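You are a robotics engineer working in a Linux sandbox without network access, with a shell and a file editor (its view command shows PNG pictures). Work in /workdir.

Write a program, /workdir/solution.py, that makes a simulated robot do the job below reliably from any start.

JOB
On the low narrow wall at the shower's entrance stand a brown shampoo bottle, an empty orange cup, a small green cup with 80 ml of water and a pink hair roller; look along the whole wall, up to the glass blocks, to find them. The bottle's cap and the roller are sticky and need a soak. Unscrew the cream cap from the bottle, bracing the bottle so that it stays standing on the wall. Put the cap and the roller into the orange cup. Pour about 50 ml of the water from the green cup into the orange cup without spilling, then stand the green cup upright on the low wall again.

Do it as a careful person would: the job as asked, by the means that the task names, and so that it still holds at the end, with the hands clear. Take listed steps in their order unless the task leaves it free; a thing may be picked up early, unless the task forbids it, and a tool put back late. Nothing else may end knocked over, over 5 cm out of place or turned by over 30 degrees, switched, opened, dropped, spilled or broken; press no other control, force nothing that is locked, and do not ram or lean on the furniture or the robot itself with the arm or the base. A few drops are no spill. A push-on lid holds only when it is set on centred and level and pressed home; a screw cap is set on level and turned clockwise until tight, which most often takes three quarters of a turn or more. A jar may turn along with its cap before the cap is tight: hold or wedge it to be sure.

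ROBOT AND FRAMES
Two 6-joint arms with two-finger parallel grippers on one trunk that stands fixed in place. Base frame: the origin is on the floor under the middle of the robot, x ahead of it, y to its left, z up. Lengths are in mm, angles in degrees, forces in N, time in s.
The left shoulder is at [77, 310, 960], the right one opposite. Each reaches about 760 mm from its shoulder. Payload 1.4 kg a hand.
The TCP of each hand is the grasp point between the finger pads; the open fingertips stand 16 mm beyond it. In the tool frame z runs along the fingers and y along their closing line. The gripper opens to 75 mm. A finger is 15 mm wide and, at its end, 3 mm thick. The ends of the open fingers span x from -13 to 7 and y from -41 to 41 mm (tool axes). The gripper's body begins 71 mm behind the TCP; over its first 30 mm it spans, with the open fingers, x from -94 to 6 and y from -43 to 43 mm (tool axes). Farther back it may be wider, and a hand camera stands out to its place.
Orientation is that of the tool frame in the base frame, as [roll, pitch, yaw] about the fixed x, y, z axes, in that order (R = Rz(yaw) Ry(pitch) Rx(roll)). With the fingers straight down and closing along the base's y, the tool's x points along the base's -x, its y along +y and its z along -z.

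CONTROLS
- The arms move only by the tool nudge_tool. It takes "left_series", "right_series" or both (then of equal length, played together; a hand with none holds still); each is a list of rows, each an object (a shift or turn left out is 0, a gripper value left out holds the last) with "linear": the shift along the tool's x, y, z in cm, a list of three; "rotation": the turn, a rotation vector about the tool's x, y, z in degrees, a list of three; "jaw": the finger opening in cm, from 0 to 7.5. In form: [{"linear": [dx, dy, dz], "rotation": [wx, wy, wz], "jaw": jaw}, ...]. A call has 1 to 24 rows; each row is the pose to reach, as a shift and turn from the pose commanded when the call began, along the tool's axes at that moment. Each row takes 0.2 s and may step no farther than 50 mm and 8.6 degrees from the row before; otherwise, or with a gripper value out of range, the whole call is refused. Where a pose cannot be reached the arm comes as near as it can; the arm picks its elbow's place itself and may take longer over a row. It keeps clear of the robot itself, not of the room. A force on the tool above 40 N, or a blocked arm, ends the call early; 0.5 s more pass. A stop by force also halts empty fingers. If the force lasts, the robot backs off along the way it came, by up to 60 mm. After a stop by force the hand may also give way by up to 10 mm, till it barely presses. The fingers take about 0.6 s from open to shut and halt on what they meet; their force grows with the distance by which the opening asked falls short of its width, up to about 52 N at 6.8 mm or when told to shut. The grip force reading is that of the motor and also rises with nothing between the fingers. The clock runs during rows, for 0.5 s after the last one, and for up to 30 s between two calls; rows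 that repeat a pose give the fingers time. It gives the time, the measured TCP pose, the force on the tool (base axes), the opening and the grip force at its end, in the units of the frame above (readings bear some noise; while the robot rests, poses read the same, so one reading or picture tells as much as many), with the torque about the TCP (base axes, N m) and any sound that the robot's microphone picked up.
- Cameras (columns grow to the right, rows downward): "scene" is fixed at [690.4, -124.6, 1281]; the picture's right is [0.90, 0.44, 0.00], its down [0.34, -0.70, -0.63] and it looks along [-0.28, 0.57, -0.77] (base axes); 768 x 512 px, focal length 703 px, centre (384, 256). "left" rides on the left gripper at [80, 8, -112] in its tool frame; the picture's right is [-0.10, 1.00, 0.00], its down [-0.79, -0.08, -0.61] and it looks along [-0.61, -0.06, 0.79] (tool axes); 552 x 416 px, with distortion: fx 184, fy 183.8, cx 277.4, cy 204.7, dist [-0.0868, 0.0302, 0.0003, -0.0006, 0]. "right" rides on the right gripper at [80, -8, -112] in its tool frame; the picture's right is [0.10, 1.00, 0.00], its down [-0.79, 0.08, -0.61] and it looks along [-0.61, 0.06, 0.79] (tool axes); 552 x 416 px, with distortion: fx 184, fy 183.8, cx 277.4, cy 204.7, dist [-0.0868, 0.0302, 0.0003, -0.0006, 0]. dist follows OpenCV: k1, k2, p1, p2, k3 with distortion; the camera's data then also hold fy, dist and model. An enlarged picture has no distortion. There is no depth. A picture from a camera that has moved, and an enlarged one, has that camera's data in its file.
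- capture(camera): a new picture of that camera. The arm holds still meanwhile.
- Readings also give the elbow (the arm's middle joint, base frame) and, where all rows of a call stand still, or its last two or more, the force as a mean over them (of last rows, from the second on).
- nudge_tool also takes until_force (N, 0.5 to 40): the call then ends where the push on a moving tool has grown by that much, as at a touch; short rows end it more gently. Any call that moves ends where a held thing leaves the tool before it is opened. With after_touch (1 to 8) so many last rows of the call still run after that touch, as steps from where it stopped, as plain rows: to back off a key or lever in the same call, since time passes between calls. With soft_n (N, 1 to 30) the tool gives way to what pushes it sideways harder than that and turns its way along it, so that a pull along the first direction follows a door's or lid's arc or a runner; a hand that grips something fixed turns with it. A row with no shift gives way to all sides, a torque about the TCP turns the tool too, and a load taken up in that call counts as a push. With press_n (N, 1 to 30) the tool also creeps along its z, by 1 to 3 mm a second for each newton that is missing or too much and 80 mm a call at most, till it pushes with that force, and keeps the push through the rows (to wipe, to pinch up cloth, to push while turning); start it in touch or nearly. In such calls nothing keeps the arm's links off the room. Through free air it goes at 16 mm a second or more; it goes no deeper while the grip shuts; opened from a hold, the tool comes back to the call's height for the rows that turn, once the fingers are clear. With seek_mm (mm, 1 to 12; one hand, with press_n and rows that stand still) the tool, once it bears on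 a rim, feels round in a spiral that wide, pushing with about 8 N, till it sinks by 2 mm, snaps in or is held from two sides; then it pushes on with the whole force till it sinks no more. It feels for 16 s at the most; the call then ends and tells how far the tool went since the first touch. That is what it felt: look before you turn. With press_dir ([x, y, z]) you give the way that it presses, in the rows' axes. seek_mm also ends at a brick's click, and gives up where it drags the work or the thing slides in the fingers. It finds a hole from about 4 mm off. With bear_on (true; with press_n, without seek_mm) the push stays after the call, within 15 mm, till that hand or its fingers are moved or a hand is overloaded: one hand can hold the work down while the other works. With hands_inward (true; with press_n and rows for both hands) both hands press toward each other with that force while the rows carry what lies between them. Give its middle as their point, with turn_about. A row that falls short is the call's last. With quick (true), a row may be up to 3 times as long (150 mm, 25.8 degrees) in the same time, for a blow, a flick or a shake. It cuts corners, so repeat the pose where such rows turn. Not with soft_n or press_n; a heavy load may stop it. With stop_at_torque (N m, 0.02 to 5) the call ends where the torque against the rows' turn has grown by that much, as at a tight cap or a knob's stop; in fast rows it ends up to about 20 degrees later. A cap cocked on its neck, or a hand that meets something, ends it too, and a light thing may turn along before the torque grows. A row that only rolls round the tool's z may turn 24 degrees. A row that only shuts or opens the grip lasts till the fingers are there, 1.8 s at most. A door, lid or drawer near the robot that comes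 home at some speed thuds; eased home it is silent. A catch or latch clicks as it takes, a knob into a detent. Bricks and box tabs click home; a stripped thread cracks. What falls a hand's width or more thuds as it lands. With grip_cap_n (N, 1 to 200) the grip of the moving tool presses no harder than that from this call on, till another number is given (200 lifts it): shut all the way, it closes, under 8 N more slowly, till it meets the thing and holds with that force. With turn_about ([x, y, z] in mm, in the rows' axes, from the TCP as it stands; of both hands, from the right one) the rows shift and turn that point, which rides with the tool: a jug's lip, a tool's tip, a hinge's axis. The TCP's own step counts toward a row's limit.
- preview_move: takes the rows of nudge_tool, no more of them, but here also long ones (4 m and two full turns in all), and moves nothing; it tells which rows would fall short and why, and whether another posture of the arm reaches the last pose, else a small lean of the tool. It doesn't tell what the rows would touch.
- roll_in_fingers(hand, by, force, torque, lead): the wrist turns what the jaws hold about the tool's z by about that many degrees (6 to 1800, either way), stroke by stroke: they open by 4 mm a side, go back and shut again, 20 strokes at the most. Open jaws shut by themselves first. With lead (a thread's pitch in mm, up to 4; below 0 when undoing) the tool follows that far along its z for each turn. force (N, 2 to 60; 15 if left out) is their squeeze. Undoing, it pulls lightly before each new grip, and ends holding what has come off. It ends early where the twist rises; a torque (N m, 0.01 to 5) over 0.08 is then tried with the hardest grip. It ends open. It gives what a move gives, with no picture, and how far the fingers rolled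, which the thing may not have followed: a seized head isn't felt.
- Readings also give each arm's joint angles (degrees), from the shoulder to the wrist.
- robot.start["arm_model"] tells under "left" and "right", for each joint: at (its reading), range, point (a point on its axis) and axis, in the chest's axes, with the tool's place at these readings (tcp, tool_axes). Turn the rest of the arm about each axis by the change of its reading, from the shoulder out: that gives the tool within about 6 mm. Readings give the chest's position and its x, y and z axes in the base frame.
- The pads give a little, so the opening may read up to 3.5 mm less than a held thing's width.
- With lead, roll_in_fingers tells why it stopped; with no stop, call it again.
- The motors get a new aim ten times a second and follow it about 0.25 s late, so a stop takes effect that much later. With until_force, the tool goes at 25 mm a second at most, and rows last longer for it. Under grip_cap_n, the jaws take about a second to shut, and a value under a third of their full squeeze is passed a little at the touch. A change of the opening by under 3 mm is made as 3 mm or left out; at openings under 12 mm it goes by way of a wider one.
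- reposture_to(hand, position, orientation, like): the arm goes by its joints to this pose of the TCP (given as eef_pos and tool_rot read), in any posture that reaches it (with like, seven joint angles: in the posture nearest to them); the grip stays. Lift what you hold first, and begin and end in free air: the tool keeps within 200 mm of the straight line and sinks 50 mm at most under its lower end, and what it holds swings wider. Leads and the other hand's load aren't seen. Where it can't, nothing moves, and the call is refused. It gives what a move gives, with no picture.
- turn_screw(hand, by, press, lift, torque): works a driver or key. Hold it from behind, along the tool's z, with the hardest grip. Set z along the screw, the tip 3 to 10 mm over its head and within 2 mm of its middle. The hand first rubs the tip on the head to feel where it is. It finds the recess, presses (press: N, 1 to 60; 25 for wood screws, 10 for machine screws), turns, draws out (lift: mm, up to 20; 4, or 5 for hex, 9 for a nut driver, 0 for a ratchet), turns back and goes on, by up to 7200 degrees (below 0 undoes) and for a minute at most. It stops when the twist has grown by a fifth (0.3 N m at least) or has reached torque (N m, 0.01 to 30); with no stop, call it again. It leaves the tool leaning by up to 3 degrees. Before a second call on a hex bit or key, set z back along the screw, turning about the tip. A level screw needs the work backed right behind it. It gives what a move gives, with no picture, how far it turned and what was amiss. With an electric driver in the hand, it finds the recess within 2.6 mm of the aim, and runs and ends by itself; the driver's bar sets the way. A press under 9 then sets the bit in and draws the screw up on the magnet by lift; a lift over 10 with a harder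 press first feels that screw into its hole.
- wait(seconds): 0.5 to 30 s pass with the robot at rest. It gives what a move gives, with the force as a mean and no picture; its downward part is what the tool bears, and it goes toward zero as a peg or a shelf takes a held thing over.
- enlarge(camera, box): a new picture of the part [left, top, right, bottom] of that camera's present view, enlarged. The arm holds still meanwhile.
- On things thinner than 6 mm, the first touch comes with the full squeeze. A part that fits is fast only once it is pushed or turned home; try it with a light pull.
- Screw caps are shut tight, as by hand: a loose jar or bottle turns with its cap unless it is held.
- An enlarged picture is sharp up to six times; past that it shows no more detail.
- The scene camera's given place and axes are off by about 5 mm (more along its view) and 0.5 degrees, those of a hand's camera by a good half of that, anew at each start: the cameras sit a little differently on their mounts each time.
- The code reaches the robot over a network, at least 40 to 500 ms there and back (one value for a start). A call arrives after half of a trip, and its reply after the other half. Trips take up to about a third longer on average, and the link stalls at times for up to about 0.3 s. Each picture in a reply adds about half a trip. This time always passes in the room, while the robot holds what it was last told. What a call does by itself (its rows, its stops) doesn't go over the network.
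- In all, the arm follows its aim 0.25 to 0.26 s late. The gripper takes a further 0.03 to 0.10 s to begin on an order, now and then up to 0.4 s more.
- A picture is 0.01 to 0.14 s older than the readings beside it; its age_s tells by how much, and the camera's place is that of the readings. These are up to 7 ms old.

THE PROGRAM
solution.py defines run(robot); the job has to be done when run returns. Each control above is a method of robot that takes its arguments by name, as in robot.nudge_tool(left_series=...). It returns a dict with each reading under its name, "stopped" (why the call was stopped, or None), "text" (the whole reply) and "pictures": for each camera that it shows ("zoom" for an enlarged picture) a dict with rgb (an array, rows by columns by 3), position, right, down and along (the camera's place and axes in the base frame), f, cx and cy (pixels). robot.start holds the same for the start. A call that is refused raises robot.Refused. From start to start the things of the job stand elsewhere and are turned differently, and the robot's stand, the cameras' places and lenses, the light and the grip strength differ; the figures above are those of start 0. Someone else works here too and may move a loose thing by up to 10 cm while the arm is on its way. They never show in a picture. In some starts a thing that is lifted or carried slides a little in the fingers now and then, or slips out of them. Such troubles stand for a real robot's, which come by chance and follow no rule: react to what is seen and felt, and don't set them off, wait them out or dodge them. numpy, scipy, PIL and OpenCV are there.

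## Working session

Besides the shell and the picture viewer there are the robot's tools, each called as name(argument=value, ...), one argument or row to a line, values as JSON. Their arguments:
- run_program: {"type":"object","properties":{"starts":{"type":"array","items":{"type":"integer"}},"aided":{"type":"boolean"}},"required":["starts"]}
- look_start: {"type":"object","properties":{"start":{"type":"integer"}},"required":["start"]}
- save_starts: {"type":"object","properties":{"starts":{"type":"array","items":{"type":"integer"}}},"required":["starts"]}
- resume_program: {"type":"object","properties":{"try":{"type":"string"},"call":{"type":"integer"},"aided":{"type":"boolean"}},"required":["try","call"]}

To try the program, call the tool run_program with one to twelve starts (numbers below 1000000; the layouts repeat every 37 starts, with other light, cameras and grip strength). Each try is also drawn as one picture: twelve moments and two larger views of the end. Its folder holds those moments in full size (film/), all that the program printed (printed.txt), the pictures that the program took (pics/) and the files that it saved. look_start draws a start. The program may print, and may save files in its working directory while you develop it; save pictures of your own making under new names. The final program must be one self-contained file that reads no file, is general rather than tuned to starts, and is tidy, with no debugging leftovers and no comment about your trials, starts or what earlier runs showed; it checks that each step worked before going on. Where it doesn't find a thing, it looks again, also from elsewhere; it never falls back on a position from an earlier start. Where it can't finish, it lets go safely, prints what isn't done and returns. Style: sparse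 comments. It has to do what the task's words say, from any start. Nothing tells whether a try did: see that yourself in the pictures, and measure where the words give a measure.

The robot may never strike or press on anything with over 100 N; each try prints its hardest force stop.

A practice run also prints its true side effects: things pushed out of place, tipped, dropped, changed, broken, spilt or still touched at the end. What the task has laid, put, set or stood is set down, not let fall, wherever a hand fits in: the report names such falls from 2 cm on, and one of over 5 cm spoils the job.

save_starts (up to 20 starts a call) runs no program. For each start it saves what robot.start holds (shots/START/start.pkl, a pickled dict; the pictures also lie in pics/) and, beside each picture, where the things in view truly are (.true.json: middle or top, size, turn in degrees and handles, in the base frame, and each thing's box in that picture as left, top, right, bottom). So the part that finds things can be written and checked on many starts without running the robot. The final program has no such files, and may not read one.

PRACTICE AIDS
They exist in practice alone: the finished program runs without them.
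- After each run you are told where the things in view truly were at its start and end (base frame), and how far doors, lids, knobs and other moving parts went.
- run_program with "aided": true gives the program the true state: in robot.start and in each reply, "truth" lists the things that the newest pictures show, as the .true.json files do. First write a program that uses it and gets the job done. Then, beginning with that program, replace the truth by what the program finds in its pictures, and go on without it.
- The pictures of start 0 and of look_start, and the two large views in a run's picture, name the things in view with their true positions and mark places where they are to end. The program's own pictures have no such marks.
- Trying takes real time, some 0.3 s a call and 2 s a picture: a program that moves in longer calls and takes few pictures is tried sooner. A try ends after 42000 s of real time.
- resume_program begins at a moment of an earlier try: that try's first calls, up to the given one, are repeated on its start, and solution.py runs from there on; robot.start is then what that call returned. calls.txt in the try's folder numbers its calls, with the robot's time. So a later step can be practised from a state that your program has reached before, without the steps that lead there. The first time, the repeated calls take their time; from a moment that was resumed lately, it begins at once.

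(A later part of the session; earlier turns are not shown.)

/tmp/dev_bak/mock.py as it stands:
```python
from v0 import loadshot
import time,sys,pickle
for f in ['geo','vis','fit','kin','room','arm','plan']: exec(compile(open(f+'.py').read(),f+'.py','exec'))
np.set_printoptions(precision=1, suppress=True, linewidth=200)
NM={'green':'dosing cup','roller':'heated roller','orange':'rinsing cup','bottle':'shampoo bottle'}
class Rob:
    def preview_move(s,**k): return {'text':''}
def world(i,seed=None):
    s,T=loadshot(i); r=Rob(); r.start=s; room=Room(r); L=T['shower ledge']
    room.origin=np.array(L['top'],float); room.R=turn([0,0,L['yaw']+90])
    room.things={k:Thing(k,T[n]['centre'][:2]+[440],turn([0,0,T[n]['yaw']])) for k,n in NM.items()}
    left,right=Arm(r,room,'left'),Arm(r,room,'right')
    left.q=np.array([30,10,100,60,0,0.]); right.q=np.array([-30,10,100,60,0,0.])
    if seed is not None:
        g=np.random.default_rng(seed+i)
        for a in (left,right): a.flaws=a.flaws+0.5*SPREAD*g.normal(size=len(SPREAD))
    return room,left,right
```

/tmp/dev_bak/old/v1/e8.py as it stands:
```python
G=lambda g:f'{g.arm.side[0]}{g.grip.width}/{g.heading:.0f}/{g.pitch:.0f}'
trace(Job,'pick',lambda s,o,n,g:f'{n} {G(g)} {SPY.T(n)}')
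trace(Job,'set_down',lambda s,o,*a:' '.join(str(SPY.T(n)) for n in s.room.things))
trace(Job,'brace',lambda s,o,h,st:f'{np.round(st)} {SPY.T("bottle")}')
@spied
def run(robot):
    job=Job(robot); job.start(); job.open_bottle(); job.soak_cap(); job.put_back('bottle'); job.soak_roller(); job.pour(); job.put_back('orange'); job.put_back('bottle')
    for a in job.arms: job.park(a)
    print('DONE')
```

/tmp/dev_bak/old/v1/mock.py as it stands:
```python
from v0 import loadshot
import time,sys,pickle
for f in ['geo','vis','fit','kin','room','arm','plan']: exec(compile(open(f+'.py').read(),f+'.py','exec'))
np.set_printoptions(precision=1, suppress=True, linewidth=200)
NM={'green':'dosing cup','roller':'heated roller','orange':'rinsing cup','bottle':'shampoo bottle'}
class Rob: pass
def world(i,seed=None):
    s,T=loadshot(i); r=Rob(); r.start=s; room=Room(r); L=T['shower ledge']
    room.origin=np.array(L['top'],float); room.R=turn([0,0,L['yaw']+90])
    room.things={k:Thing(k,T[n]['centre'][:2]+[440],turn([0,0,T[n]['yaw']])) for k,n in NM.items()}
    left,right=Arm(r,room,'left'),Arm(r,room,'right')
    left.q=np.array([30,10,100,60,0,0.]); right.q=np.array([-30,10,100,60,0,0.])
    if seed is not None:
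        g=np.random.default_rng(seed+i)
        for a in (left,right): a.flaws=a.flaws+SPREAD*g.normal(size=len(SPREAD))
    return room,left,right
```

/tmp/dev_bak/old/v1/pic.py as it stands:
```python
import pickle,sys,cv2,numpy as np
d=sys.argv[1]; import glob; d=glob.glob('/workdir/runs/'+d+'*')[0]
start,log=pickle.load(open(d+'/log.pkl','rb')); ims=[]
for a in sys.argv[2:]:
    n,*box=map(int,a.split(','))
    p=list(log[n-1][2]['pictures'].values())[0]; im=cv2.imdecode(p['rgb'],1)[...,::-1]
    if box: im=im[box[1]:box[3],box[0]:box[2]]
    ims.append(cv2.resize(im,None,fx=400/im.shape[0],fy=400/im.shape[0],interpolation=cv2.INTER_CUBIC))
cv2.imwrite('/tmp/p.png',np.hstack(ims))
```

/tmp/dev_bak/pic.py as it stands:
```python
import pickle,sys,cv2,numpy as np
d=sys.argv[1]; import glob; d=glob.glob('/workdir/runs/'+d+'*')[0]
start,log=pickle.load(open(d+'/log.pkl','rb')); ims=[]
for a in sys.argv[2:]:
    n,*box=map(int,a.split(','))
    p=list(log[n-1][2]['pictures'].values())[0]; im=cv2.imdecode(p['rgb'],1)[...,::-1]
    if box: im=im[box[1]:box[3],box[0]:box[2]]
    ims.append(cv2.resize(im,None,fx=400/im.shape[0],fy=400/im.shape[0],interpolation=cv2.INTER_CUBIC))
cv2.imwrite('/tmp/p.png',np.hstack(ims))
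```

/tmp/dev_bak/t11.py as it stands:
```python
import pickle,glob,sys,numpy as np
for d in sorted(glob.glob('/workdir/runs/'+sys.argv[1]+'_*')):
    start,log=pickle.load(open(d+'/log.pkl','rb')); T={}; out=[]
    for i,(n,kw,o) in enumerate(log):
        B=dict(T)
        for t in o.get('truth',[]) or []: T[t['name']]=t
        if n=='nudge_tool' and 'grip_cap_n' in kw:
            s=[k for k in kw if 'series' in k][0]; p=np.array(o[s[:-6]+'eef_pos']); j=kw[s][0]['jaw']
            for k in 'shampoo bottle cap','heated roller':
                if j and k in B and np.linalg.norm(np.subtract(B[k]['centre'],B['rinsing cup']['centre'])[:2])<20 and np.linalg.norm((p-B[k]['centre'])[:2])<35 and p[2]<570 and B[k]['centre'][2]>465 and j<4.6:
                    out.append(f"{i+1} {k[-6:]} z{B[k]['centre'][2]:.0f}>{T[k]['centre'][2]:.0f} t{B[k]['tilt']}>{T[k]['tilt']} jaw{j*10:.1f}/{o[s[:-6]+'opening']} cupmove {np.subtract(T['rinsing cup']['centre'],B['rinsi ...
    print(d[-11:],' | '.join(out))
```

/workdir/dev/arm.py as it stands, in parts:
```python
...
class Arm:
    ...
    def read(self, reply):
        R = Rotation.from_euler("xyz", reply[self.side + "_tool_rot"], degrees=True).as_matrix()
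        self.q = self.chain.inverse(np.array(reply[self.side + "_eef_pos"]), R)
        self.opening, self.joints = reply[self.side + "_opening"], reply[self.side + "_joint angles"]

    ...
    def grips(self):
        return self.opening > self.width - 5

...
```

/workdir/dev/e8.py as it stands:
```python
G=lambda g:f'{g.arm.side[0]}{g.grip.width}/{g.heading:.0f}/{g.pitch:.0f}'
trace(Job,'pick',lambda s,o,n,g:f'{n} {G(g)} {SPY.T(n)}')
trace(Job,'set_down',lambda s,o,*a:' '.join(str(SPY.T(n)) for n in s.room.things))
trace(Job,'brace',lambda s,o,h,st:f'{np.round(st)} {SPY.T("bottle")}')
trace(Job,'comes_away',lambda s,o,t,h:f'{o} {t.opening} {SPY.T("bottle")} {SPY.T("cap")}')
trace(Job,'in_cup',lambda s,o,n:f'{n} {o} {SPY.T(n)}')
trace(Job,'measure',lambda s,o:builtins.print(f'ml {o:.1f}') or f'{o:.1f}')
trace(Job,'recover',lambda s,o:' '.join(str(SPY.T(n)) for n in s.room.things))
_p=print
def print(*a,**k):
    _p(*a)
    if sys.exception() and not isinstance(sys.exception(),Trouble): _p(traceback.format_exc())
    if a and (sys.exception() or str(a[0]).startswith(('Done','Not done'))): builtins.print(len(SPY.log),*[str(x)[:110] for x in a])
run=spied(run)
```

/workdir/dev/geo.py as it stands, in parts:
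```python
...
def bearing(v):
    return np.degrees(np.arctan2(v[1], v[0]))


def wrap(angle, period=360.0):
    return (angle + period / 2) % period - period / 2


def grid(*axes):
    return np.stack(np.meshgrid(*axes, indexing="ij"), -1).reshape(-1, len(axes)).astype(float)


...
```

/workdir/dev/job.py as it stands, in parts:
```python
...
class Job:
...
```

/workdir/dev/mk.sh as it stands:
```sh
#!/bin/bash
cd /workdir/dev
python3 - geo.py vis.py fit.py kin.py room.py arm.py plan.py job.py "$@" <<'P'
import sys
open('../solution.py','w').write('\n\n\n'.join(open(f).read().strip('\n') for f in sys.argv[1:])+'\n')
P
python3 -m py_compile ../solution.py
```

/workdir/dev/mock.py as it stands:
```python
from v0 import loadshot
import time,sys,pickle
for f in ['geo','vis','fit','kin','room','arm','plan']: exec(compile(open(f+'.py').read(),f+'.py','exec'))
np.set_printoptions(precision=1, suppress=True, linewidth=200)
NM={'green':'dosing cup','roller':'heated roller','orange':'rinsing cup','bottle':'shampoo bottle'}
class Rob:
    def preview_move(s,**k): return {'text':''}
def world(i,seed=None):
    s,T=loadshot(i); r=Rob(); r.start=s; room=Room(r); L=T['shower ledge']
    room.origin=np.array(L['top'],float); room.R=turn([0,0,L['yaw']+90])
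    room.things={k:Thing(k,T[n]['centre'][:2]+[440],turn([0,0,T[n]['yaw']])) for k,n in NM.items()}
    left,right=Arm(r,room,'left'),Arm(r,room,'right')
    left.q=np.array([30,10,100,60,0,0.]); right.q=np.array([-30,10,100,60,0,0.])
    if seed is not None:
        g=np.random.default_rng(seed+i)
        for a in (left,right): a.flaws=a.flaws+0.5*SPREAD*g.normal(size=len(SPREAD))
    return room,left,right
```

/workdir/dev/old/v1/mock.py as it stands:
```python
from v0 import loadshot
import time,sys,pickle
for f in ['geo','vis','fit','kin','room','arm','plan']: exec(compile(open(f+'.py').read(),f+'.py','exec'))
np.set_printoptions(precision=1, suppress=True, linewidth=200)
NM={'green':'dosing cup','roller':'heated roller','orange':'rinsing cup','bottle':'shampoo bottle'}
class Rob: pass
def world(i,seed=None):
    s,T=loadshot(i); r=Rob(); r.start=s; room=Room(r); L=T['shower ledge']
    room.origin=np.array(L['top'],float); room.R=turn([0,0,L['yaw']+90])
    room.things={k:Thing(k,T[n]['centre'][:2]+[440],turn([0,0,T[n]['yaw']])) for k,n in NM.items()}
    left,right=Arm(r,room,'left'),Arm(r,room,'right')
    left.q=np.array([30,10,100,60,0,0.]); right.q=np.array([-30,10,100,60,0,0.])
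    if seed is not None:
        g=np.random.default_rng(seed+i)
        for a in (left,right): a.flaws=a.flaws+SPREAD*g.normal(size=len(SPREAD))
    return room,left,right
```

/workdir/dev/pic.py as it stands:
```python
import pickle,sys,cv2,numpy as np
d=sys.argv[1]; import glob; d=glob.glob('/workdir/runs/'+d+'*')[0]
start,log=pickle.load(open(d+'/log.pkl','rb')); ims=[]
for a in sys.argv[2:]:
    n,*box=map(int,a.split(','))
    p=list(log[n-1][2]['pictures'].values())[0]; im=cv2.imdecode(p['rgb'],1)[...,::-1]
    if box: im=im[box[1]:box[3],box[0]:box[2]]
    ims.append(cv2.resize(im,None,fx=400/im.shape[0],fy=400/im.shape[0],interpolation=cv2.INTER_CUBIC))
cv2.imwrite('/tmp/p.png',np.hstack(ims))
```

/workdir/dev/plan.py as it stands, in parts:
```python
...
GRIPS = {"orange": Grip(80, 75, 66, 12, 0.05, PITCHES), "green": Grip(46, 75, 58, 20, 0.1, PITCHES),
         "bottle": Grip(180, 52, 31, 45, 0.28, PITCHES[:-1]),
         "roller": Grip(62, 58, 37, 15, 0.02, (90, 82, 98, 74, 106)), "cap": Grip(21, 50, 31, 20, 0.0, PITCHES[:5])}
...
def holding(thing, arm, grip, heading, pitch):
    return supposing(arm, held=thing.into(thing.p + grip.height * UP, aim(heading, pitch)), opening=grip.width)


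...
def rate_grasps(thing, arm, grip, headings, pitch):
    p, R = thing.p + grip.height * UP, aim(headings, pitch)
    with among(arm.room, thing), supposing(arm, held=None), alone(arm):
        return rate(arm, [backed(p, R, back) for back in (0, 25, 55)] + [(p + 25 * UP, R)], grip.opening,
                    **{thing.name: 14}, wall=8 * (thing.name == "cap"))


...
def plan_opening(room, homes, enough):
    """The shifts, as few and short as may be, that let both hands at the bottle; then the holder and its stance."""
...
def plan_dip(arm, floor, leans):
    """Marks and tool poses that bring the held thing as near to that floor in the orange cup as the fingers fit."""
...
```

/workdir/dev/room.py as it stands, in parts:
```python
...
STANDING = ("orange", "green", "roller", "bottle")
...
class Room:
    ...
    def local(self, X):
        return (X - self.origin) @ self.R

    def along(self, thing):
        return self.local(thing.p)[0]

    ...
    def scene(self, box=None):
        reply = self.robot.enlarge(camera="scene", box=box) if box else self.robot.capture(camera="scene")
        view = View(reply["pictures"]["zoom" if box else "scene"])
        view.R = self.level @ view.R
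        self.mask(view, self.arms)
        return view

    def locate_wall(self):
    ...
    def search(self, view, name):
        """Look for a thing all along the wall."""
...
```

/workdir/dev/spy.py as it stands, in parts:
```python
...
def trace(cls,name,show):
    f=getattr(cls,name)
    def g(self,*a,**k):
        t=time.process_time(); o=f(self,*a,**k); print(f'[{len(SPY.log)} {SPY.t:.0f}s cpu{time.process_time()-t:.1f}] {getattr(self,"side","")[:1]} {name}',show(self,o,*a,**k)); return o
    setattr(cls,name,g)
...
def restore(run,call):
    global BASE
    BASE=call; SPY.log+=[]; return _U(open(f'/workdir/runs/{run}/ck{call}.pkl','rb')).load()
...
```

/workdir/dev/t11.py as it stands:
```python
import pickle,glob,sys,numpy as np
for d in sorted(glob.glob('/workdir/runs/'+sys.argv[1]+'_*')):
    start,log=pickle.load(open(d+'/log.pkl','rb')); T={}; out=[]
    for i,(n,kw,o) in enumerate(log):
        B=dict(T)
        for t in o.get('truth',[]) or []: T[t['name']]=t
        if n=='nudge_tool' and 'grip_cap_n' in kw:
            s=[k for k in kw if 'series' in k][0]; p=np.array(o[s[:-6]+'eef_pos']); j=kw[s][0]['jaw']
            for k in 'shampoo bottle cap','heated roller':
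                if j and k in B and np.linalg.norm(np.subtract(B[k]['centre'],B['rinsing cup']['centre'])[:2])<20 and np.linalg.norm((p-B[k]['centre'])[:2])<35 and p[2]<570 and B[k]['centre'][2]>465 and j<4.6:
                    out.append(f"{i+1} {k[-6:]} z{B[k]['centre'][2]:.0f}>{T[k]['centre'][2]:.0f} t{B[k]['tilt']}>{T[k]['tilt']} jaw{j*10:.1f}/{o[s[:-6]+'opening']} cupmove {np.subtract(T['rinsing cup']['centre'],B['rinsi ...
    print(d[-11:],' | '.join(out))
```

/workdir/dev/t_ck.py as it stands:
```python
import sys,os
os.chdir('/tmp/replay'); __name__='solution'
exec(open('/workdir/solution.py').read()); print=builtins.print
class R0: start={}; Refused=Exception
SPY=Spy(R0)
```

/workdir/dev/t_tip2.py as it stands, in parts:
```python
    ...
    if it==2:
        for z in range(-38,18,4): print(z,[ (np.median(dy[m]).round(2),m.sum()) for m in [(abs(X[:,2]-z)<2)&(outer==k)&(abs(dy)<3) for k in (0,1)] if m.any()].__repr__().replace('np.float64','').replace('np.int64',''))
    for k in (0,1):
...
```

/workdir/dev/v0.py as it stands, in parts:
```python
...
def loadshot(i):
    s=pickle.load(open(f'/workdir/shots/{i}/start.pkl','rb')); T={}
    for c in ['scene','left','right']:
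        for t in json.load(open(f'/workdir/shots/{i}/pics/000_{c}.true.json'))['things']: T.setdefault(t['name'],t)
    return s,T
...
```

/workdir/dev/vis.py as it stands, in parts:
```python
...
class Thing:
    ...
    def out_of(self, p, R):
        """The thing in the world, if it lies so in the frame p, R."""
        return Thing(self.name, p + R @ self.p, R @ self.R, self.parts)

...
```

resume_program(
  try="044_start52",
  call=428,
  aided=true,
)

```text
start 52: the program ran to its end; ended at 676 s after 3 calls; force stops 0; side effects: rinse cup was pushed out of place; dosing cup is still touched; picture: runs/045_start52/film.png
truly, at the start (base frame, mm): shampoo bottle middle [347.0, 301.0, 521.0], turned 111.0 degrees; shampoo bottle cap middle [347.0, 301.0, 615.0], turned 110.0 degrees; rinsing cup middle [345.0, 128.0, 488.0], turned -125.0 degrees; heated roller middle [354.0, 32.0, 470.0], turned 69.0 degrees; dosing cup middle [350.0, 220.0, 470.0], turned 0.0 degrees; shower ledge top [350.0, 180.0, 440.0], turned 0.0 degrees
truly, at the end (base frame, mm): shampoo bottle middle [348.0, 302.0, 521.0], turned 110.0 degrees; shampoo bottle cap middle [365.0, 66.0, 460.0], turned -43.0 degrees; rinsing cup middle [359.0, 58.0, 488.0], turned -126.0 degrees; heated roller middle [354.0, 55.0, 505.0], turned 91.0 degrees; dosing cup middle [379.0, 127.0, 506.0], turned 73.0 degrees; shower ledge top [350.0, 180.0, 440.0], turned 0.0 degrees; washing machine program dial middle [675.0, -475.0, 776.0], turned to -0.0 degrees (shut 0.0, open 315.0)
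truly, parts that move: washing machine soap drawer slides from 0 (shut) to 200 (open) mm: 0 at the start, 0 to 0 on the way, 0 at the end; washing machine program dial turns from 0 (shut) to 315 (open) degrees: -0 at the start, -0 to -0 on the way, -0 at the end
57.4 39.0
None 57.8 [377.4, 119.8, 541.3] green[379, 127, 506] y73 t1
None 57.8 green[379, 127, 506] y73 t1
```

```bash
cd /workdir/runs; python3 - <<'E'
import glob,re,numpy as np
nh=0
for f in sorted(glob.glob('03[189]*/trace.txt')+glob.glob('04[014]*/trace.txt')):
    prev=None; out=[]; name='?'; picks=0
    for l in open(f):
        if 'jaw (0' in l: prev=None
        m=re.search(r' pick (\w+) (\S+)',l)
        if m: name=m[1]+' '+m[2]; picks+=1
        if 'comes_away True' in l: name='cap'; picks+=1
        m=re.search(r'^\[(\d+).* look held ([\d.]+)/(\d+) \[([^\]]*)\] \[([^\]]*)\]',l)
        if m:
            p=np.array(m[4].split(),float); a=np.array(m[5].split(),float)
            if prev is not None and np.linalg.norm(p-prev[0])>3.5: out.append(f'{m[1]} {name} d{np.round(p-prev[0]).astype(int)} a{np.linalg.norm(a-prev[1]):.0f}')
            prev=p,a
        if 'left the tool' in l and l.startswith('Trouble'): out.append('LEFT '+name)
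    print(f[:12],picks,out)
E
```

```text
031_start1/t 2 []
031_start16/ 6 ['291 bottle r41/119/50 d[1 0 4] a1']
031_start18/ 6 []
031_start29/ 0 []
031_start3/t 6 ['419 green l58/30/100 d[-9  0  1] a8', '432 green l58/30/100 d[-5  0  1] a4', '437 green l58/30/100 d[11  0 -2] a8']
031_start7/t 7 ['126 green l58/330/90 d[-14   0   8] a8', '128 green l58/330/90 d[ 4 -1 -1] a3', '169 bottle l31/350/90 d[ 1 -1  4] a1', '172 bottle l31/350/90 d[-3 -2  5] a0']
038_start0/t 6 ['LEFT orange l66/0/90']
038_start1/t 5 ['387 green l58/350/100 d[-8  1 14] a6', '392 green l58/350/100 d[-4  0  1] a2', '394 green l58/350/100 d[4 1 1] a3']
038_start18/ 5 ['184 cap d[-4  1 12] a10', '228 bottle r41/-14/60 d[ 0  0 -4] a2', '284 roller r37/50/74 d[-4 -1  2] a5']
038_start29/ 5 ['290 roller r37/90/74 d[-10   1  -2] a19']
038_start33/ 9 ['356 bottle r41/-10/40 d[-3  0 -5] a2']
038_start7/t 9 ['160 bottle l31/330/100 d[ 6 -4 -1] a2', '374 bottle l68/334/110 d[-6  0 -2] a3', '494 green l58/250/40 d[0 0 3] a2', '510 green l58/250/40 d[ 0  1 -4] a3']
039_start0/t 0 []
040_start11/ 10 []
040_start16/ 6 []
040_start17/ 5 []
040_start20/ 6 []
040_start26/ 7 ['338 bottle r41/-17/60 d[ 0  0 -4] a0', '343 bottle r41/-17/60 d[-7  4 10] a2']
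040_start6/t 10 []
041_start0/t 12 []
041_start1/t 5 ['277 orange l66/330/90 d[0 0 9] a0']
041_start14/ 5 ['252 bottle l41/-103/120 d[-4  0  6] a3']
041_start17/ 6 []
041_start20/ 6 ['307 bottle r41/112/30 d[-4  0  2] a2']
041_start33/ 10 []
041_start34/ 8 ['63 green l58/60/90 d[-8 -1 -3] a6']
041_start35/ 7 []
044_start41/ 10 ['441 bottle l41/-107/90 d[-3 -3  7] a2']
044_start42/ 9 []
044_start45/ 14 ['593 bottle l41/-104/90 d[-3  0  5] a2']
044_start46/ 0 []
044_start47/ 7 []
044_start49/ 10 []
044_start50/ 7 ['113 green l58/340/90 d[-2  0 -7] a3', '411 green l58/250/50 d[14  3 17] a3']
044_start52/ 8 ['LEFT green l58/250/50']
044_start56/ 7 ['287 cap d[0 0 4] a1', '339 bottle l68/327/120 d[-6  0  9] a0', '343 bottle l68/327/120 d[-9  0  7] a1', 'LEFT bottle l68/327/120']
044_start58/ 8 []
044_start59/ 9 ['332 bottle l41/-111/120 d[-1  0  4] a0']
044_start76/ 8 ['325 bottle l41/-114/130 d[-4  0  4] a0', '366 roller l37/250/74 d[0 0 4] a1']
```

```bash
cd /workdir/dev; cat > /tmp/t.py <<'E'
import sys; sys.path.insert(0,'/workdir/dev')
from mock import *
room,L,R=world(1,0)
th=room.things.pop('roller')
for pitch in 90,82,74,98,106:
  print(pitch,end=': ')
  for h in 62,58,54,50,46:
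    g=GRIPS['roller']._replace(height=h)
    with holding(th,L,g,0,pitch):
        plans=plan_dip(L,33,[0]); b=max(plans,key=lambda p:p[0]); print(h,round(L.held.out_of(b[1],b[2]).p[2]-440),end=' | ')
  print()
E
python3 /tmp/t.py; python3 t11.py 044 2>&1 | head -30
```

```text
90: 62 42 | 58 46 | 54 50 | 50 54 | 46 58 | 
82: 62 40 | 58 44 | 54 48 | 50 52 | 46 56 | 
74: 62 38 | 58 42 | 54 46 | 50 50 | 46 54 | 
98: 62 44 | 58 48 | 54 52 | 50 56 | 46 60 | 
106: 62 46 | 58 50 | 54 54 | 50 58 | 46 62 | 
044_start41 405 le cap z530>456 t1>0 jaw35.7/35.6 cupmove [0. 1. 0.] | 501 roller z509>497 t0>0 jaw41.6/41.6 cupmove [0. 0. 0.]
044_start42 302 le cap z532>456 t1>0 jaw35.8/35.8 cupmove [1. 0. 0.] | 391 roller z508>497 t1>6 jaw42.3/42.1 cupmove [0. 0. 0.]
044_start45 551 le cap z533>456 t1>0 jaw36.1/36.0 cupmove [0. 0. 0.] | 658 roller z508>497 t1>1 jaw41.8/41.9 cupmove [0. 0. 0.]
044_start46 
044_start47 276 le cap z533>456 t1>0 jaw36.0/35.8 cupmove [1. 0. 0.] | 368 roller z507>497 t1>7 jaw42.5/42.6 cupmove [-1.  0.  0.]
044_start49 333 le cap z532>456 t1>0 jaw36.0/36.0 cupmove [0. 0. 0.] | 445 roller z507>497 t0>0 jaw42.6/42.6 cupmove [0. 0. 0.]
044_start50 283 le cap z537>456 t1>0 jaw36.0/36.0 cupmove [ 1. -1.  0.] | 369 roller z506>497 t2>8 jaw41.5/41.5 cupmove [1. 0. 0.]
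044_start52 299 le cap z537>460 t1>90 jaw36.0/36.0 cupmove [0. 0. 0.] | 392 roller z509>505 t1>13 jaw42.0/41.9 cupmove [0. 0. 0.]
044_start56 298 le cap z526>456 t0>0 jaw35.8/35.7 cupmove [-1.  0.  0.] | 404 roller z508>497 t1>0 jaw43.0/42.9 cupmove [-1.  0.  0.]
044_start58 334 le cap z532>456 t0>0 jaw36.1/36.0 cupmove [0. 0. 0.] | 436 roller z508>497 t0>0 jaw41.8/41.8 cupmove [0. 1. 0.]
044_start59 288 le cap z540>456 t1>0 jaw35.9/36.0 cupmove [0. 0. 0.] | 392 roller z505>497 t0>0 jaw41.7/41.8 cupmove [0. 0. 0.]
044_start76 284 le cap z538>456 t1>0 jaw36.0/34.8 cupmove [ 1. -1.  0.] | 379 roller z505>497 t1>0 jaw41.6/41.6 cupmove [0. 0. 0.]
```

```bash
cd /workdir/dev; ./mk.sh spy.py e8.py; cat > /tmp/t.py <<'E'
exec(open('/workdir/dev/t_ck.py').read())
import time
job=restore('044_start46',47); room=job.room
print({k:room.local(t.p) for k,t in room.things.items()}, room.origin, bearing(room.R[:,0]), bearing(room.things['bottle'].R[:,0]))
for a in job.arms: print(a.flaws, a.q)
b=room.things['bottle']
for arm in job.arms:
  for grip,headings,_ in grips(b,True):
    h,p=grid(headings,grip.pitches).T
    m=rate_grasps(b,arm,grip,h,p); k=np.argsort(-m)[:8]; print(arm.side,grip.width,[(int(h[i]),int(p[i]),round(m[i],1)) for i in k if m[i]>0])
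_ps=plan_shift
def plan_shift(room,goal,yaws,least):
    o=_ps(room,goal,yaws,least)
    if o is None: print('fail',goal.name,round(room.along(goal)),np.round(yaws),least,{k[0]:round(room.along(t)) for k,t in room.things.items()})
    return o
t=time.time()
try: print(plan_opening(room,job.homes,4))
except Trouble as e: print(e)
print(time.time()-t)
E
python3 /tmp/t.py | sed 's/np.float64//g' | awk 'NR<22 || NR%12==0' | cut -c1-250 | head -60
```

```text
{'orange': array([10. ,  0.5, -0. ]), 'green': array([96. ,  6.1,  0. ]), 'roller': array([-83.6, -15.6,   0. ]), 'bottle': array([254.7,  11.5,  -0. ])} [344.7 128.7 440. ] 90.79138152667343 72.33119535876858
[  0.8   0.7  -0.3   2.2   0.6   0.6   0.    0.    0.    0.5   1.3   0.   -3.2 -13.4   0.6   0.   -0.7   0. ] [-22.6  34.3 154.7 -25.4  11.9 -89.8]
[ -0.6   0.2   0.4  -2.6   3.1   1.9   0.    0.1   0.    0.5   1.3   0.  -17.6 -17.1   0.8   0.1  -0.8   0. ] [  1.3  13.4 113.3  56.5  -3.3 -51.2]
left 31 []
left 41 []
left 68 []
right 31 []
right 41 []
right 68 []
fail bottle 28 [-3.] 7 {'o': -119, 'g': -45, 'r': -184, 'b': 255}
fail bottle 28 [2.] 7 {'o': -133, 'g': -45, 'r': -212, 'b': 255}
fail bottle 28 [2.] 7 {'o': -143, 'g': -69, 'r': -208, 'b': 255}
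fail bottle 64 [-1.] 3.5 {'o': -84, 'g': -9, 'r': -148, 'b': 255}
fail bottle 64 [-1.] 3.5 {'o': -98, 'g': -9, 'r': -176, 'b': 255}
fail bottle 52 [-2.] 3.5 {'o': -96, 'g': -21, 'r': -160, 'b': 255}
fail bottle 64 [-1.] 3.5 {'o': -108, 'g': -33, 'r': -172, 'b': 255}
fail bottle 52 [-2.] 3.5 {'o': -110, 'g': -21, 'r': -188, 'b': 255}
fail bottle 40 [-3.] 3.5 {'o': -108, 'g': -33, 'r': -172, 'b': 255}
fail bottle 64 [4.] 3.5 {'o': -122, 'g': -33, 'r': -200, 'b': 255}
fail bottle 52 [3.] 3.5 {'o': -120, 'g': -45, 'r': -184, 'b': 255}
fail bottle 40 [2.] 3.5 {'o': -122, 'g': -33, 'r': -200, 'b': 255}
fail bottle 52 [3.] 3.5 {'o': -134, 'g': -45, 'r': -212, 'b': 255}
fail bottle 4 [-5.] 7 {'o': -72, 'g': 96, 'r': -137, 'b': 255}
fail bottle 16 [1.] 7 {'o': -110, 'g': 96, 'r': -174, 'b': 255}
fail bottle 64 [4.] 0.5 {'o': -122, 'g': -33, 'r': -200, 'b': 255}
fail bottle 28 [2.] 0.5 {'o': -133, 'g': -45, 'r': -212, 'b': 255}
fail bottle 16 [1.] 0.5 {'o': -145, 'g': -56, 'r': -224, 'b': 255}
fail bottle 4 [10.] 3.5 {'o': 80, 'g': 155, 'r': -84, 'b': 255}
fail green 205 [  0 -40  40 -80  80] 7 {'o': 10, 'g': 96, 'r': -84, 'b': 255}
fail bottle 40 [2.] 3.5 {'o': -37, 'g': 113, 'r': -101, 'b': 255}
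fail bottle 40 [7.] 3.5 {'o': -61, 'g': 113, 'r': -139, 'b': 255}
fail bottle 52 [3.] 3.5 {'o': -74, 'g': 125, 'r': -187, 'b': 255}
fail bottle 52 [-2.] 3.5 {'o': -109, 'g': 125, 'r': -187, 'b': 255}
fail bottle 52 [3.] 0.5 {'o': -25, 'g': 125, 'r': -103, 'b': 255}
fail bottle 16 [6.] 0.5 {'o': -61, 'g': 96, 'r': -174, 'b': 255}
fail bottle 4 [5.] 0.5 {'o': -72, 'g': 96, 'r': -186, 'b': 255}
fail bottle 4 [0.] 0.5 {'o': -121, 'g': 96, 'r': -200, 'b': 255}
fail bottle 52 [8.] 0.5 {'o': -49, 'g': 125, 'r': -127, 'b': 255}
fail bottle 28 [7.] 0.5 {'o': -49, 'g': 101, 'r': -162, 'b': 255}
fail bottle -8 [4.] 0.5 {'o': 68, 'g': 157, 'r': -119, 'b': 255}
fail bottle 40 [2.] 0.5 {'o': 117, 'g': 192, 'r': -106, 'b': 255}
fail bottle 40 [-3.] 0.5 {'o': -121, 'g': 113, 'r': -185, 'b': 255}
```

```bash
cd /workdir/dev; python3 pic.py 044_start46 1 15; cat t_wall2.py
```

```text
from v0 import loadshot
import time,sys
for f in ['geo','vis','fit']: exec(open(f+'.py').read())
np.set_printoptions(precision=1, suppress=True, linewidth=200)
NM={'green':'dosing cup','roller':'heated roller','orange':'rinsing cup','bottle':'shampoo bottle'}
for i in range(40):
    s,T=loadshot(i); t=time.time(); v=View(s['pictures']['scene']); L=T['shower ledge']
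    yaw=room_bearing(v)
    spots=grid(np.arange(200,780,6),np.arange(-400,650,6),[440]); F=[]; out=''; E=[]
    for k in ['orange','green','roller']:
        th=find(v,Thing(k,[0,0,0]),spots,F)
        if th is None: out+=f' {k} MISSING'; continue
        F.append(th); E.append(th.p[:2]-T[NM[k]]['centre'][:2])
    v2=View(s['pictures']['scene']); v2.R=v.R
    for th in F:
        for _,P in th.solids(): v2.paint(v2.free,P,0,2)
    res=sorted([(*find_wall(v2,turn((yaw+90*k)*UP),np.mean([t.p for t in F],0),(240,40),1),yaw+90*k) for k in range(4)],key=lambda r:-r[0])
    res=[(a+0*post_contrast(v2,turn(y*UP),O),O,y,post_contrast(v2,turn(y*UP),O)) for a,O,y in res[:2]]; res.sort(key=lambda r:abs(wrap(r[2]-L['yaw']-90))); print(i,'%.2f %.2f | %.2f %.2f'%(res[0][0],res[1][0],res[0][3],res[1][3]),end=' ;; '); continue
    _,O,y=res[0]; R=turn(y*UP)
    if (v.p-O)@R[:,0]>245: v.paint(v.free,O+grid([245,246],[-42,42],np.arange(0,900,50))@R.T,0,2)
    th=find(v,Thing('bottle',[0,0,0]),O+grid(np.arange(-240,230,4),np.arange(-32,33,4),[0])@R.T,F)
    if th is None: out+=' bottle MISSING'
    else: E.append(th.p[:2]-T[NM['bottle']]['centre'][:2]); out+=f" byaw {wrap(bearing(th.R[:,0])-T[NM['bottle']]['yaw'],180):.0f}"
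    E=np.array(E); m=np.median(E,0)
    print(i,f"yaw {wrap(y-L['yaw']-90):.2f} scores {res[0][0]:.2f} {res[1][0]:.2f} wall",((O-L['top']-np.r_[m,0])@R)[:2],m,f'spread {np.abs(E-m).max():.1f}',out,f'{time.time()-t:.1f}s')
```

View /tmp/p.png

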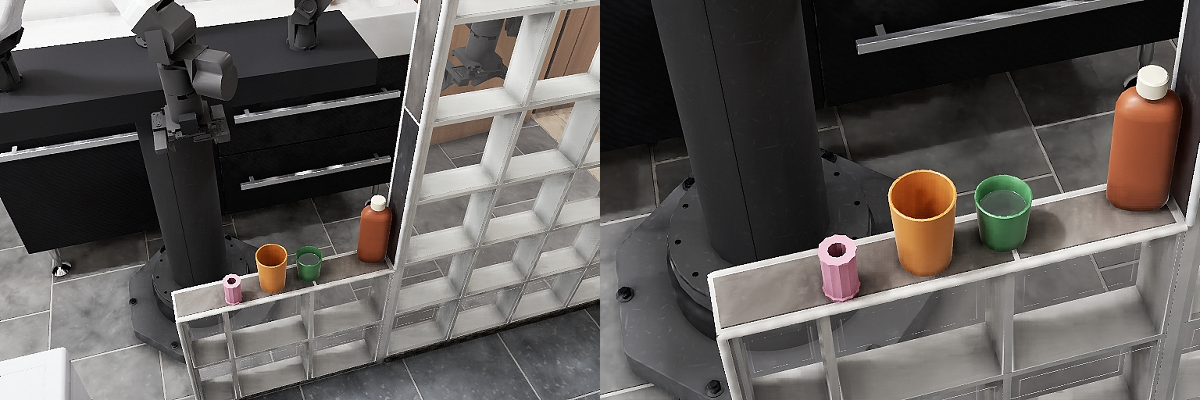

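save_starts(
  starts=[1000,1001,1002,1003,1004,1005,1006,1007,1008,1009,1010,1011,1012,1013,1014,1015,1016,1017,1018,1019],
)

```text
shots/1000: start.pkl, pics/000_scene.true.json, pics/000_right.true.json, pics/000_left.true.json
shots/1001: start.pkl, pics/000_scene.true.json, pics/000_right.true.json, pics/000_left.true.json
shots/1002: start.pkl, pics/000_scene.true.json, pics/000_right.true.json, pics/000_left.true.json
shots/1003: start.pkl, pics/000_scene.true.json, pics/000_right.true.json, pics/000_left.true.json
shots/1004: start.pkl, pics/000_scene.true.json, pics/000_right.true.json, pics/000_left.true.json
shots/1005: start.pkl, pics/000_scene.true.json, pics/000_right.true.json, pics/000_left.true.json
shots/1006: start.pkl, pics/000_scene.true.json, pics/000_right.true.json, pics/000_left.true.json
shots/1007: start.pkl, pics/000_scene.true.json, pics/000_right.true.json, pics/000_left.true.json
shots/1008: start.pkl, pics/000_scene.true.json, pics/000_right.true.json, pics/000_left.true.json
shots/1009: start.pkl, pics/000_scene.true.json, pics/000_right.true.json, pics/000_left.true.json
shots/1010: start.pkl, pics/000_scene.true.json, pics/000_right.true.json, pics/000_left.true.json
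shots/1011: start.pkl, pics/000_scene.true.json, pics/000_right.true.json, pics/000_left.true.json
shots/1012: start.pkl, pics/000_scene.true.json, pics/000_right.true.json, pics/000_left.true.json
shots/1013: start.pkl, pics/000_scene.true.json, pics/000_right.true.json, pics/000_left.true.json
shots/1014: start.pkl, pics/000_scene.true.json, pics/000_right.true.json, pics/000_left.true.json
shots/1015: start.pkl, pics/000_scene.true.json, pics/000_right.true.json, pics/000_left.true.json
shots/1016: start.pkl, pics/000_scene.true.json, pics/000_right.true.json, pics/000_left.true.json
shots/1017: start.pkl, pics/000_scene.true.json, pics/000_right.true.json, pics/000_left.true.json
shots/1018: start.pkl, pics/000_scene.true.json, pics/000_right.true.json, pics/000_left.true.json
shots/1019: start.pkl, pics/000_scene.true.json, pics/000_right.true.json, pics/000_left.true.json
```

save_starts(
  starts=[1020,1021,1022,1023,1024,1025,1026,1027,1028,1029,1030,1031,1032,1033,1034,1035,1036,1037,1038,1039],
)

```text
shots/1020: start.pkl, pics/000_scene.true.json, pics/000_right.true.json, pics/000_left.true.json
shots/1021: start.pkl, pics/000_scene.true.json, pics/000_right.true.json, pics/000_left.true.json
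shots/1022: start.pkl, pics/000_scene.true.json, pics/000_right.true.json, pics/000_left.true.json
shots/1023: start.pkl, pics/000_scene.true.json, pics/000_right.true.json, pics/000_left.true.json
shots/1024: start.pkl, pics/000_scene.true.json, pics/000_right.true.json, pics/000_left.true.json
shots/1025: start.pkl, pics/000_scene.true.json, pics/000_right.true.json, pics/000_left.true.json
shots/1026: start.pkl, pics/000_scene.true.json, pics/000_right.true.json, pics/000_left.true.json
shots/1027: start.pkl, pics/000_scene.true.json, pics/000_right.true.json, pics/000_left.true.json
shots/1028: start.pkl, pics/000_scene.true.json, pics/000_right.true.json, pics/000_left.true.json
shots/1029: start.pkl, pics/000_scene.true.json, pics/000_right.true.json, pics/000_left.true.json
shots/1030: start.pkl, pics/000_scene.true.json, pics/000_right.true.json, pics/000_left.true.json
shots/1031: start.pkl, pics/000_scene.true.json, pics/000_right.true.json, pics/000_left.true.json
shots/1032: start.pkl, pics/000_scene.true.json, pics/000_right.true.json, pics/000_left.true.json
shots/1033: start.pkl, pics/000_scene.true.json, pics/000_right.true.json, pics/000_left.true.json
shots/1034: start.pkl, pics/000_scene.true.json, pics/000_right.true.json, pics/000_left.true.json
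shots/1035: start.pkl, pics/000_scene.true.json, pics/000_right.true.json, pics/000_left.true.json
shots/1036: start.pkl, pics/000_scene.true.json, pics/000_right.true.json, pics/000_left.true.json
shots/1037: start.pkl, pics/000_scene.true.json, pics/000_right.true.json, pics/000_left.true.json
shots/1038: start.pkl, pics/000_scene.true.json, pics/000_right.true.json, pics/000_left.true.json
shots/1039: start.pkl, pics/000_scene.true.json, pics/000_right.true.json, pics/000_left.true.json
```

save_starts(
  starts=[1040,1041,1042,1043,1044,1045,1046,1047,1048,1049,1050,1051,1052,1053,1054,1055,1056,1057,1058,1059],
)

```text
shots/1040: start.pkl, pics/000_scene.true.json, pics/000_right.true.json, pics/000_left.true.json
shots/1041: start.pkl, pics/000_scene.true.json, pics/000_right.true.json, pics/000_left.true.json
shots/1042: start.pkl, pics/000_scene.true.json, pics/000_right.true.json, pics/000_left.true.json
shots/1043: start.pkl, pics/000_scene.true.json, pics/000_right.true.json, pics/000_left.true.json
shots/1044: start.pkl, pics/000_scene.true.json, pics/000_right.true.json, pics/000_left.true.json
shots/1045: start.pkl, pics/000_scene.true.json, pics/000_right.true.json, pics/000_left.true.json
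shots/1046: start.pkl, pics/000_scene.true.json, pics/000_right.true.json, pics/000_left.true.json
shots/1047: start.pkl, pics/000_scene.true.json, pics/000_right.true.json, pics/000_left.true.json
shots/1048: start.pkl, pics/000_scene.true.json, pics/000_right.true.json, pics/000_left.true.json
shots/1049: start.pkl, pics/000_scene.true.json, pics/000_right.true.json, pics/000_left.true.json
shots/1050: start.pkl, pics/000_scene.true.json, pics/000_right.true.json, pics/000_left.true.json
shots/1051: start.pkl, pics/000_scene.true.json, pics/000_right.true.json, pics/000_left.true.json
shots/1052: start.pkl, pics/000_scene.true.json, pics/000_right.true.json, pics/000_left.true.json
shots/1053: start.pkl, pics/000_scene.true.json, pics/000_right.true.json, pics/000_left.true.json
shots/1054: start.pkl, pics/000_scene.true.json, pics/000_right.true.json, pics/000_left.true.json
shots/1055: start.pkl, pics/000_scene.true.json, pics/000_right.true.json, pics/000_left.true.json
shots/1056: start.pkl, pics/000_scene.true.json, pics/000_right.true.json, pics/000_left.true.json
shots/1057: start.pkl, pics/000_scene.true.json, pics/000_right.true.json, pics/000_left.true.json
shots/1058: start.pkl, pics/000_scene.true.json, pics/000_right.true.json, pics/000_left.true.json
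shots/1059: start.pkl, pics/000_scene.true.json, pics/000_right.true.json, pics/000_left.true.json
```

save_starts(
  starts=[1060,1061,1062,1063,1064,1065,1066,1067,1068,1069,1070,1071,1072,1073,46,52,1074,1075,1076,1077],
)

```text
shots/1060: start.pkl, pics/000_scene.true.json, pics/000_right.true.json, pics/000_left.true.json
shots/1061: start.pkl, pics/000_scene.true.json, pics/000_right.true.json, pics/000_left.true.json
shots/1062: start.pkl, pics/000_scene.true.json, pics/000_right.true.json, pics/000_left.true.json
shots/1063: start.pkl, pics/000_scene.true.json, pics/000_right.true.json, pics/000_left.true.json
shots/1064: start.pkl, pics/000_scene.true.json, pics/000_right.true.json, pics/000_left.true.json
shots/1065: start.pkl, pics/000_scene.true.json, pics/000_right.true.json, pics/000_left.true.json
shots/1066: start.pkl, pics/000_scene.true.json, pics/000_right.true.json, pics/000_left.true.json
shots/1067: start.pkl, pics/000_scene.true.json, pics/000_right.true.json, pics/000_left.true.json
shots/1068: start.pkl, pics/000_scene.true.json, pics/000_right.true.json, pics/000_left.true.json
shots/1069: start.pkl, pics/000_scene.true.json, pics/000_right.true.json, pics/000_left.true.json
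shots/1070: start.pkl, pics/000_scene.true.json, pics/000_right.true.json, pics/000_left.true.json
shots/1071: start.pkl, pics/000_scene.true.json, pics/000_right.true.json, pics/000_left.true.json
shots/1072: start.pkl, pics/000_scene.true.json, pics/000_right.true.json, pics/000_left.true.json
shots/1073: start.pkl, pics/000_scene.true.json, pics/000_right.true.json, pics/000_left.true.json
shots/46: start.pkl, pics/000_scene.true.json, pics/000_right.true.json, pics/000_left.true.json
shots/52: start.pkl, pics/000_scene.true.json, pics/000_right.true.json, pics/000_left.true.json
shots/1074: start.pkl, pics/000_scene.true.json, pics/000_right.true.json, pics/000_left.true.json
shots/1075: start.pkl, pics/000_scene.true.json, pics/000_right.true.json, pics/000_left.true.json
shots/1076: start.pkl, pics/000_scene.true.json, pics/000_right.true.json, pics/000_left.true.json
shots/1077: start.pkl, pics/000_scene.true.json, pics/000_right.true.json, pics/000_left.true.json
```

```bash
cd /workdir/dev; sed -n 1,25p v0.py
```

```text
from base import *
import json
def loadshot(i):
    s=pickle.load(open(f'/workdir/shots/{i}/start.pkl','rb')); T={}
    for c in ['scene','left','right']:
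        for t in json.load(open(f'/workdir/shots/{i}/pics/000_{c}.true.json'))['things']: T.setdefault(t['name'],t)
    return s,T
class View:
    def __init__(s,pic):
        s.rgb=pic['rgb']; s.f,s.cx,s.cy=pic['f'],pic['cx'],pic['cy']
        s.p=np.array(pic['position'],float)
        u,_,vt=np.linalg.svd(np.column_stack([pic['right'],pic['down'],pic['along']])); s.R=u@vt
        if 'dist' in pic:
            K=np.array([[s.f,0,s.cx],[0,pic['fy'],s.cy],[0,0,1]]); K2=K.copy(); K2[1,1]=s.f
            s.rgb=cv2.undistort(s.rgb,K,np.array(pic['dist'],float),None,K2)
    def project(s,X):
        d=(X-s.p)@s.R
        return d[...,:2]/d[...,2:]*s.f+[s.cx-.5,s.cy-.5]
    def segments(s):
        g=cv2.cvtColor(s.rgb,cv2.COLOR_RGB2GRAY)
        L=cv2.createLineSegmentDetector().detect(g)[0][:,0].astype(float)
        ln=np.hypot(*(L[:,:2]-L[:,2:]).T); L=L[ln>15]; ln=ln[ln>15]
        ray=lambda q:np.c_[(q+.5-[s.cx,s.cy])/s.f,np.ones(len(q))]
        return L,ray(L[:,:2]),ray(L[:,2:]),ln
def align(v,R,segs,scales=(4,2,1,.6,.4,.4,.4)):
```

```bash
cd /workdir/dev; cat > t_wall3.py <<'E'
from mock import *
import glob
for f in ['job']: exec(compile(open(f+'.py').read(),f+'.py','exec'))
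ids=sorted(int(d.split('/')[-1]) for d in glob.glob('/workdir/shots/*'))
k,n=int(sys.argv[1]),int(sys.argv[2])
ids=[int(a) for a in sys.argv[3:]] or ids[k::n]
for i in ids:
    s,T=loadshot(i); r=Rob(); r.start=s; r.capture=lambda camera:s; L=T['shower ledge']
    job=Job(r); room=job.room; t=time.process_time()
    if not room.locate_wall(): print(i,i%37,'NOT FOUND',flush=True); continue
    t=time.process_time()-t
    view=room.scene(); E=[]; out=''
    for name in STANDING:
        th=room.search(view,name)
        if th: room.things[name]=th
        if th and NM[name] in T: E.append(th.p[:2]-T[NM[name]]['centre'][:2])
        else: out+=' no '+name
    m=np.median(E,0); e=((room.origin-L['top']-np.r_[m,0])@room.R)[:2]; dy=wrap(bearing(room.R[:,0])-L['yaw']-90)
    print(i,i%37,'BAD' if np.abs(e).max()>4 or abs(dy)>2 else 'ok',e,f'{dy:.1f}',m,f'spread {np.abs(E-m).max():.1f}',out,getattr(room,'dbg',''),f'{t:.1f}s',flush=True)
E
export OMP_NUM_THREADS=1; (python3 t_wall3.py 0 2 > /tmp/w0 & python3 t_wall3.py 1 2 > /tmp/w1; wait); cat /tmp/w0 /tmp/w1 | sort -n | grep -v " ok " ; cat /tmp/w0 /tmp/w1 | grep -c " ok "; cat /tmp/w0 /tmp/w1 | sort -n | grep " ok " | awk 'NR%6==0'
```

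```text
2 2 NOT FOUND
18 18 NOT FOUND
32 32 BAD [-174.8   96.1] 90.1 [-4.3 -1.8] spread 0.0  no green no roller no bottle  0.7s
33 33 NOT FOUND
46 9 BAD [-43.3  -1.1] 0.8 [-6.8 -7.9] spread 4.2   0.6s
1025 26 BAD [ 4.8 -1.8] 0.1 [-4.6 -1. ] spread 5.5   0.6s
1034 35 BAD [-170.9   60. ] 90.1 [0.  6.4] spread 0.0  no green no roller no bottle  0.6s
1040 4 NOT FOUND
1048 12 NOT FOUND
99
6 6 ok [ 0.2 -1.1] 0.0 [ 0.4 -1.9] spread 0.7   0.7s
12 12 ok [-0.7 -0.9] 0.2 [ 2.3 -0.7] spread 0.7   0.7s
19 19 ok [-2.7  0.1] -0.1 [2.4 7.3] spread 3.5   0.7s
25 25 ok [ 0.  -1.1] -0.0 [-2.7  0.7] spread 0.6   0.7s
31 31 ok [-0.4 -1.2] -0.2 [-3.   3.2] spread 1.5   0.7s
39 2 ok [-2.8  0.1] 0.3 [-1.  -0.2] spread 2.1   0.7s
1004 5 ok [-0.2 -0.8] -0.3 [ 7.9 -4.3] spread 1.1   0.7s
1010 11 ok [ 1.5 -2. ] 0.3 [ -9.2 -10. ] spread 1.9   0.7s
1016 17 ok [-0.2 -1. ] 0.1 [-6.6 -2.4] spread 1.2   0.7s
1022 23 ok [-0.4  0.2] 0.1 [-0.9 -4.7] spread 1.2   0.6s
1029 30 ok [-1.3 -0.4] 0.2 [ 4.7 -2.2] spread 1.2   0.6s
1036 0 ok [-1.  -1.3] -0.3 [0.8 0. ] spread 1.2   0.6s
1043 7 ok [-1.   0.2] -0.6 [3.2 1.4] spread 3.6   0.6s
1050 14 ok [-0.2 -0.7] 0.2 [-1.9  0.4] spread 1.5   0.6s
1058 22 ok [ 0.  -0.6] -0.1 [ 3.6 -4.4] spread 0.7   0.6s
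1070 34 ok [-0.4 -1. ] -0.4 [1.3 6.8] spread 1.5   0.6s
numpy/_core/fromnumeric.py:3860: RuntimeWarning: Mean of empty slice.
  return _methods._mean(a, axis=axis, dtype=dtype,
numpy/_core/_methods.py:144: RuntimeWarning: invalid value encountered in scalar divide
  ret = ret.dtype.type(ret / rcount)
Traceback (most recent call last):
  File "/workdir/dev/t_wall3.py", line 18, in <module>
    m=np.median(E,0); e=((room.origin-L['top']-np.r_[m,0])@room.R)[:2]; dy=wrap(bearing(room.R[:,0])-L['yaw']-90)
                          ~~~~~~~~~~~~~~~~~~~~^~~~~~~~~~~
ValueError: operands could not be broadcast together with shapes (3,) (2,) 
```

```bash
cd /workdir/dev; tail -1 /tmp/w0; tail -1 /tmp/w1; python3 - <<'E'
import cv2,numpy as np
ids=[2,18,32,33,1034,1040,1048,1053,1055]
ims=[cv2.putText(cv2.resize(cv2.imread(f'/workdir/shots/{i}/pics/000_scene.png'),(480,320),interpolation=cv2.INTER_AREA),str(i),(5,20),0,.7,(0,255,255),2) for i in ids]
cv2.imwrite('/tmp/p.png',np.vstack([np.hstack(ims[k:k+3]) for k in (0,3,6)]))
E
```

```text
1076 3 ok [ 0.1 -0.5] 0.4 [ 1.9 -5.1] spread 2.4   0.6s
1053 17 ok [0.6 1.9] -0.6 [-12.4  -3.4] spread 2.2   0.6s
```

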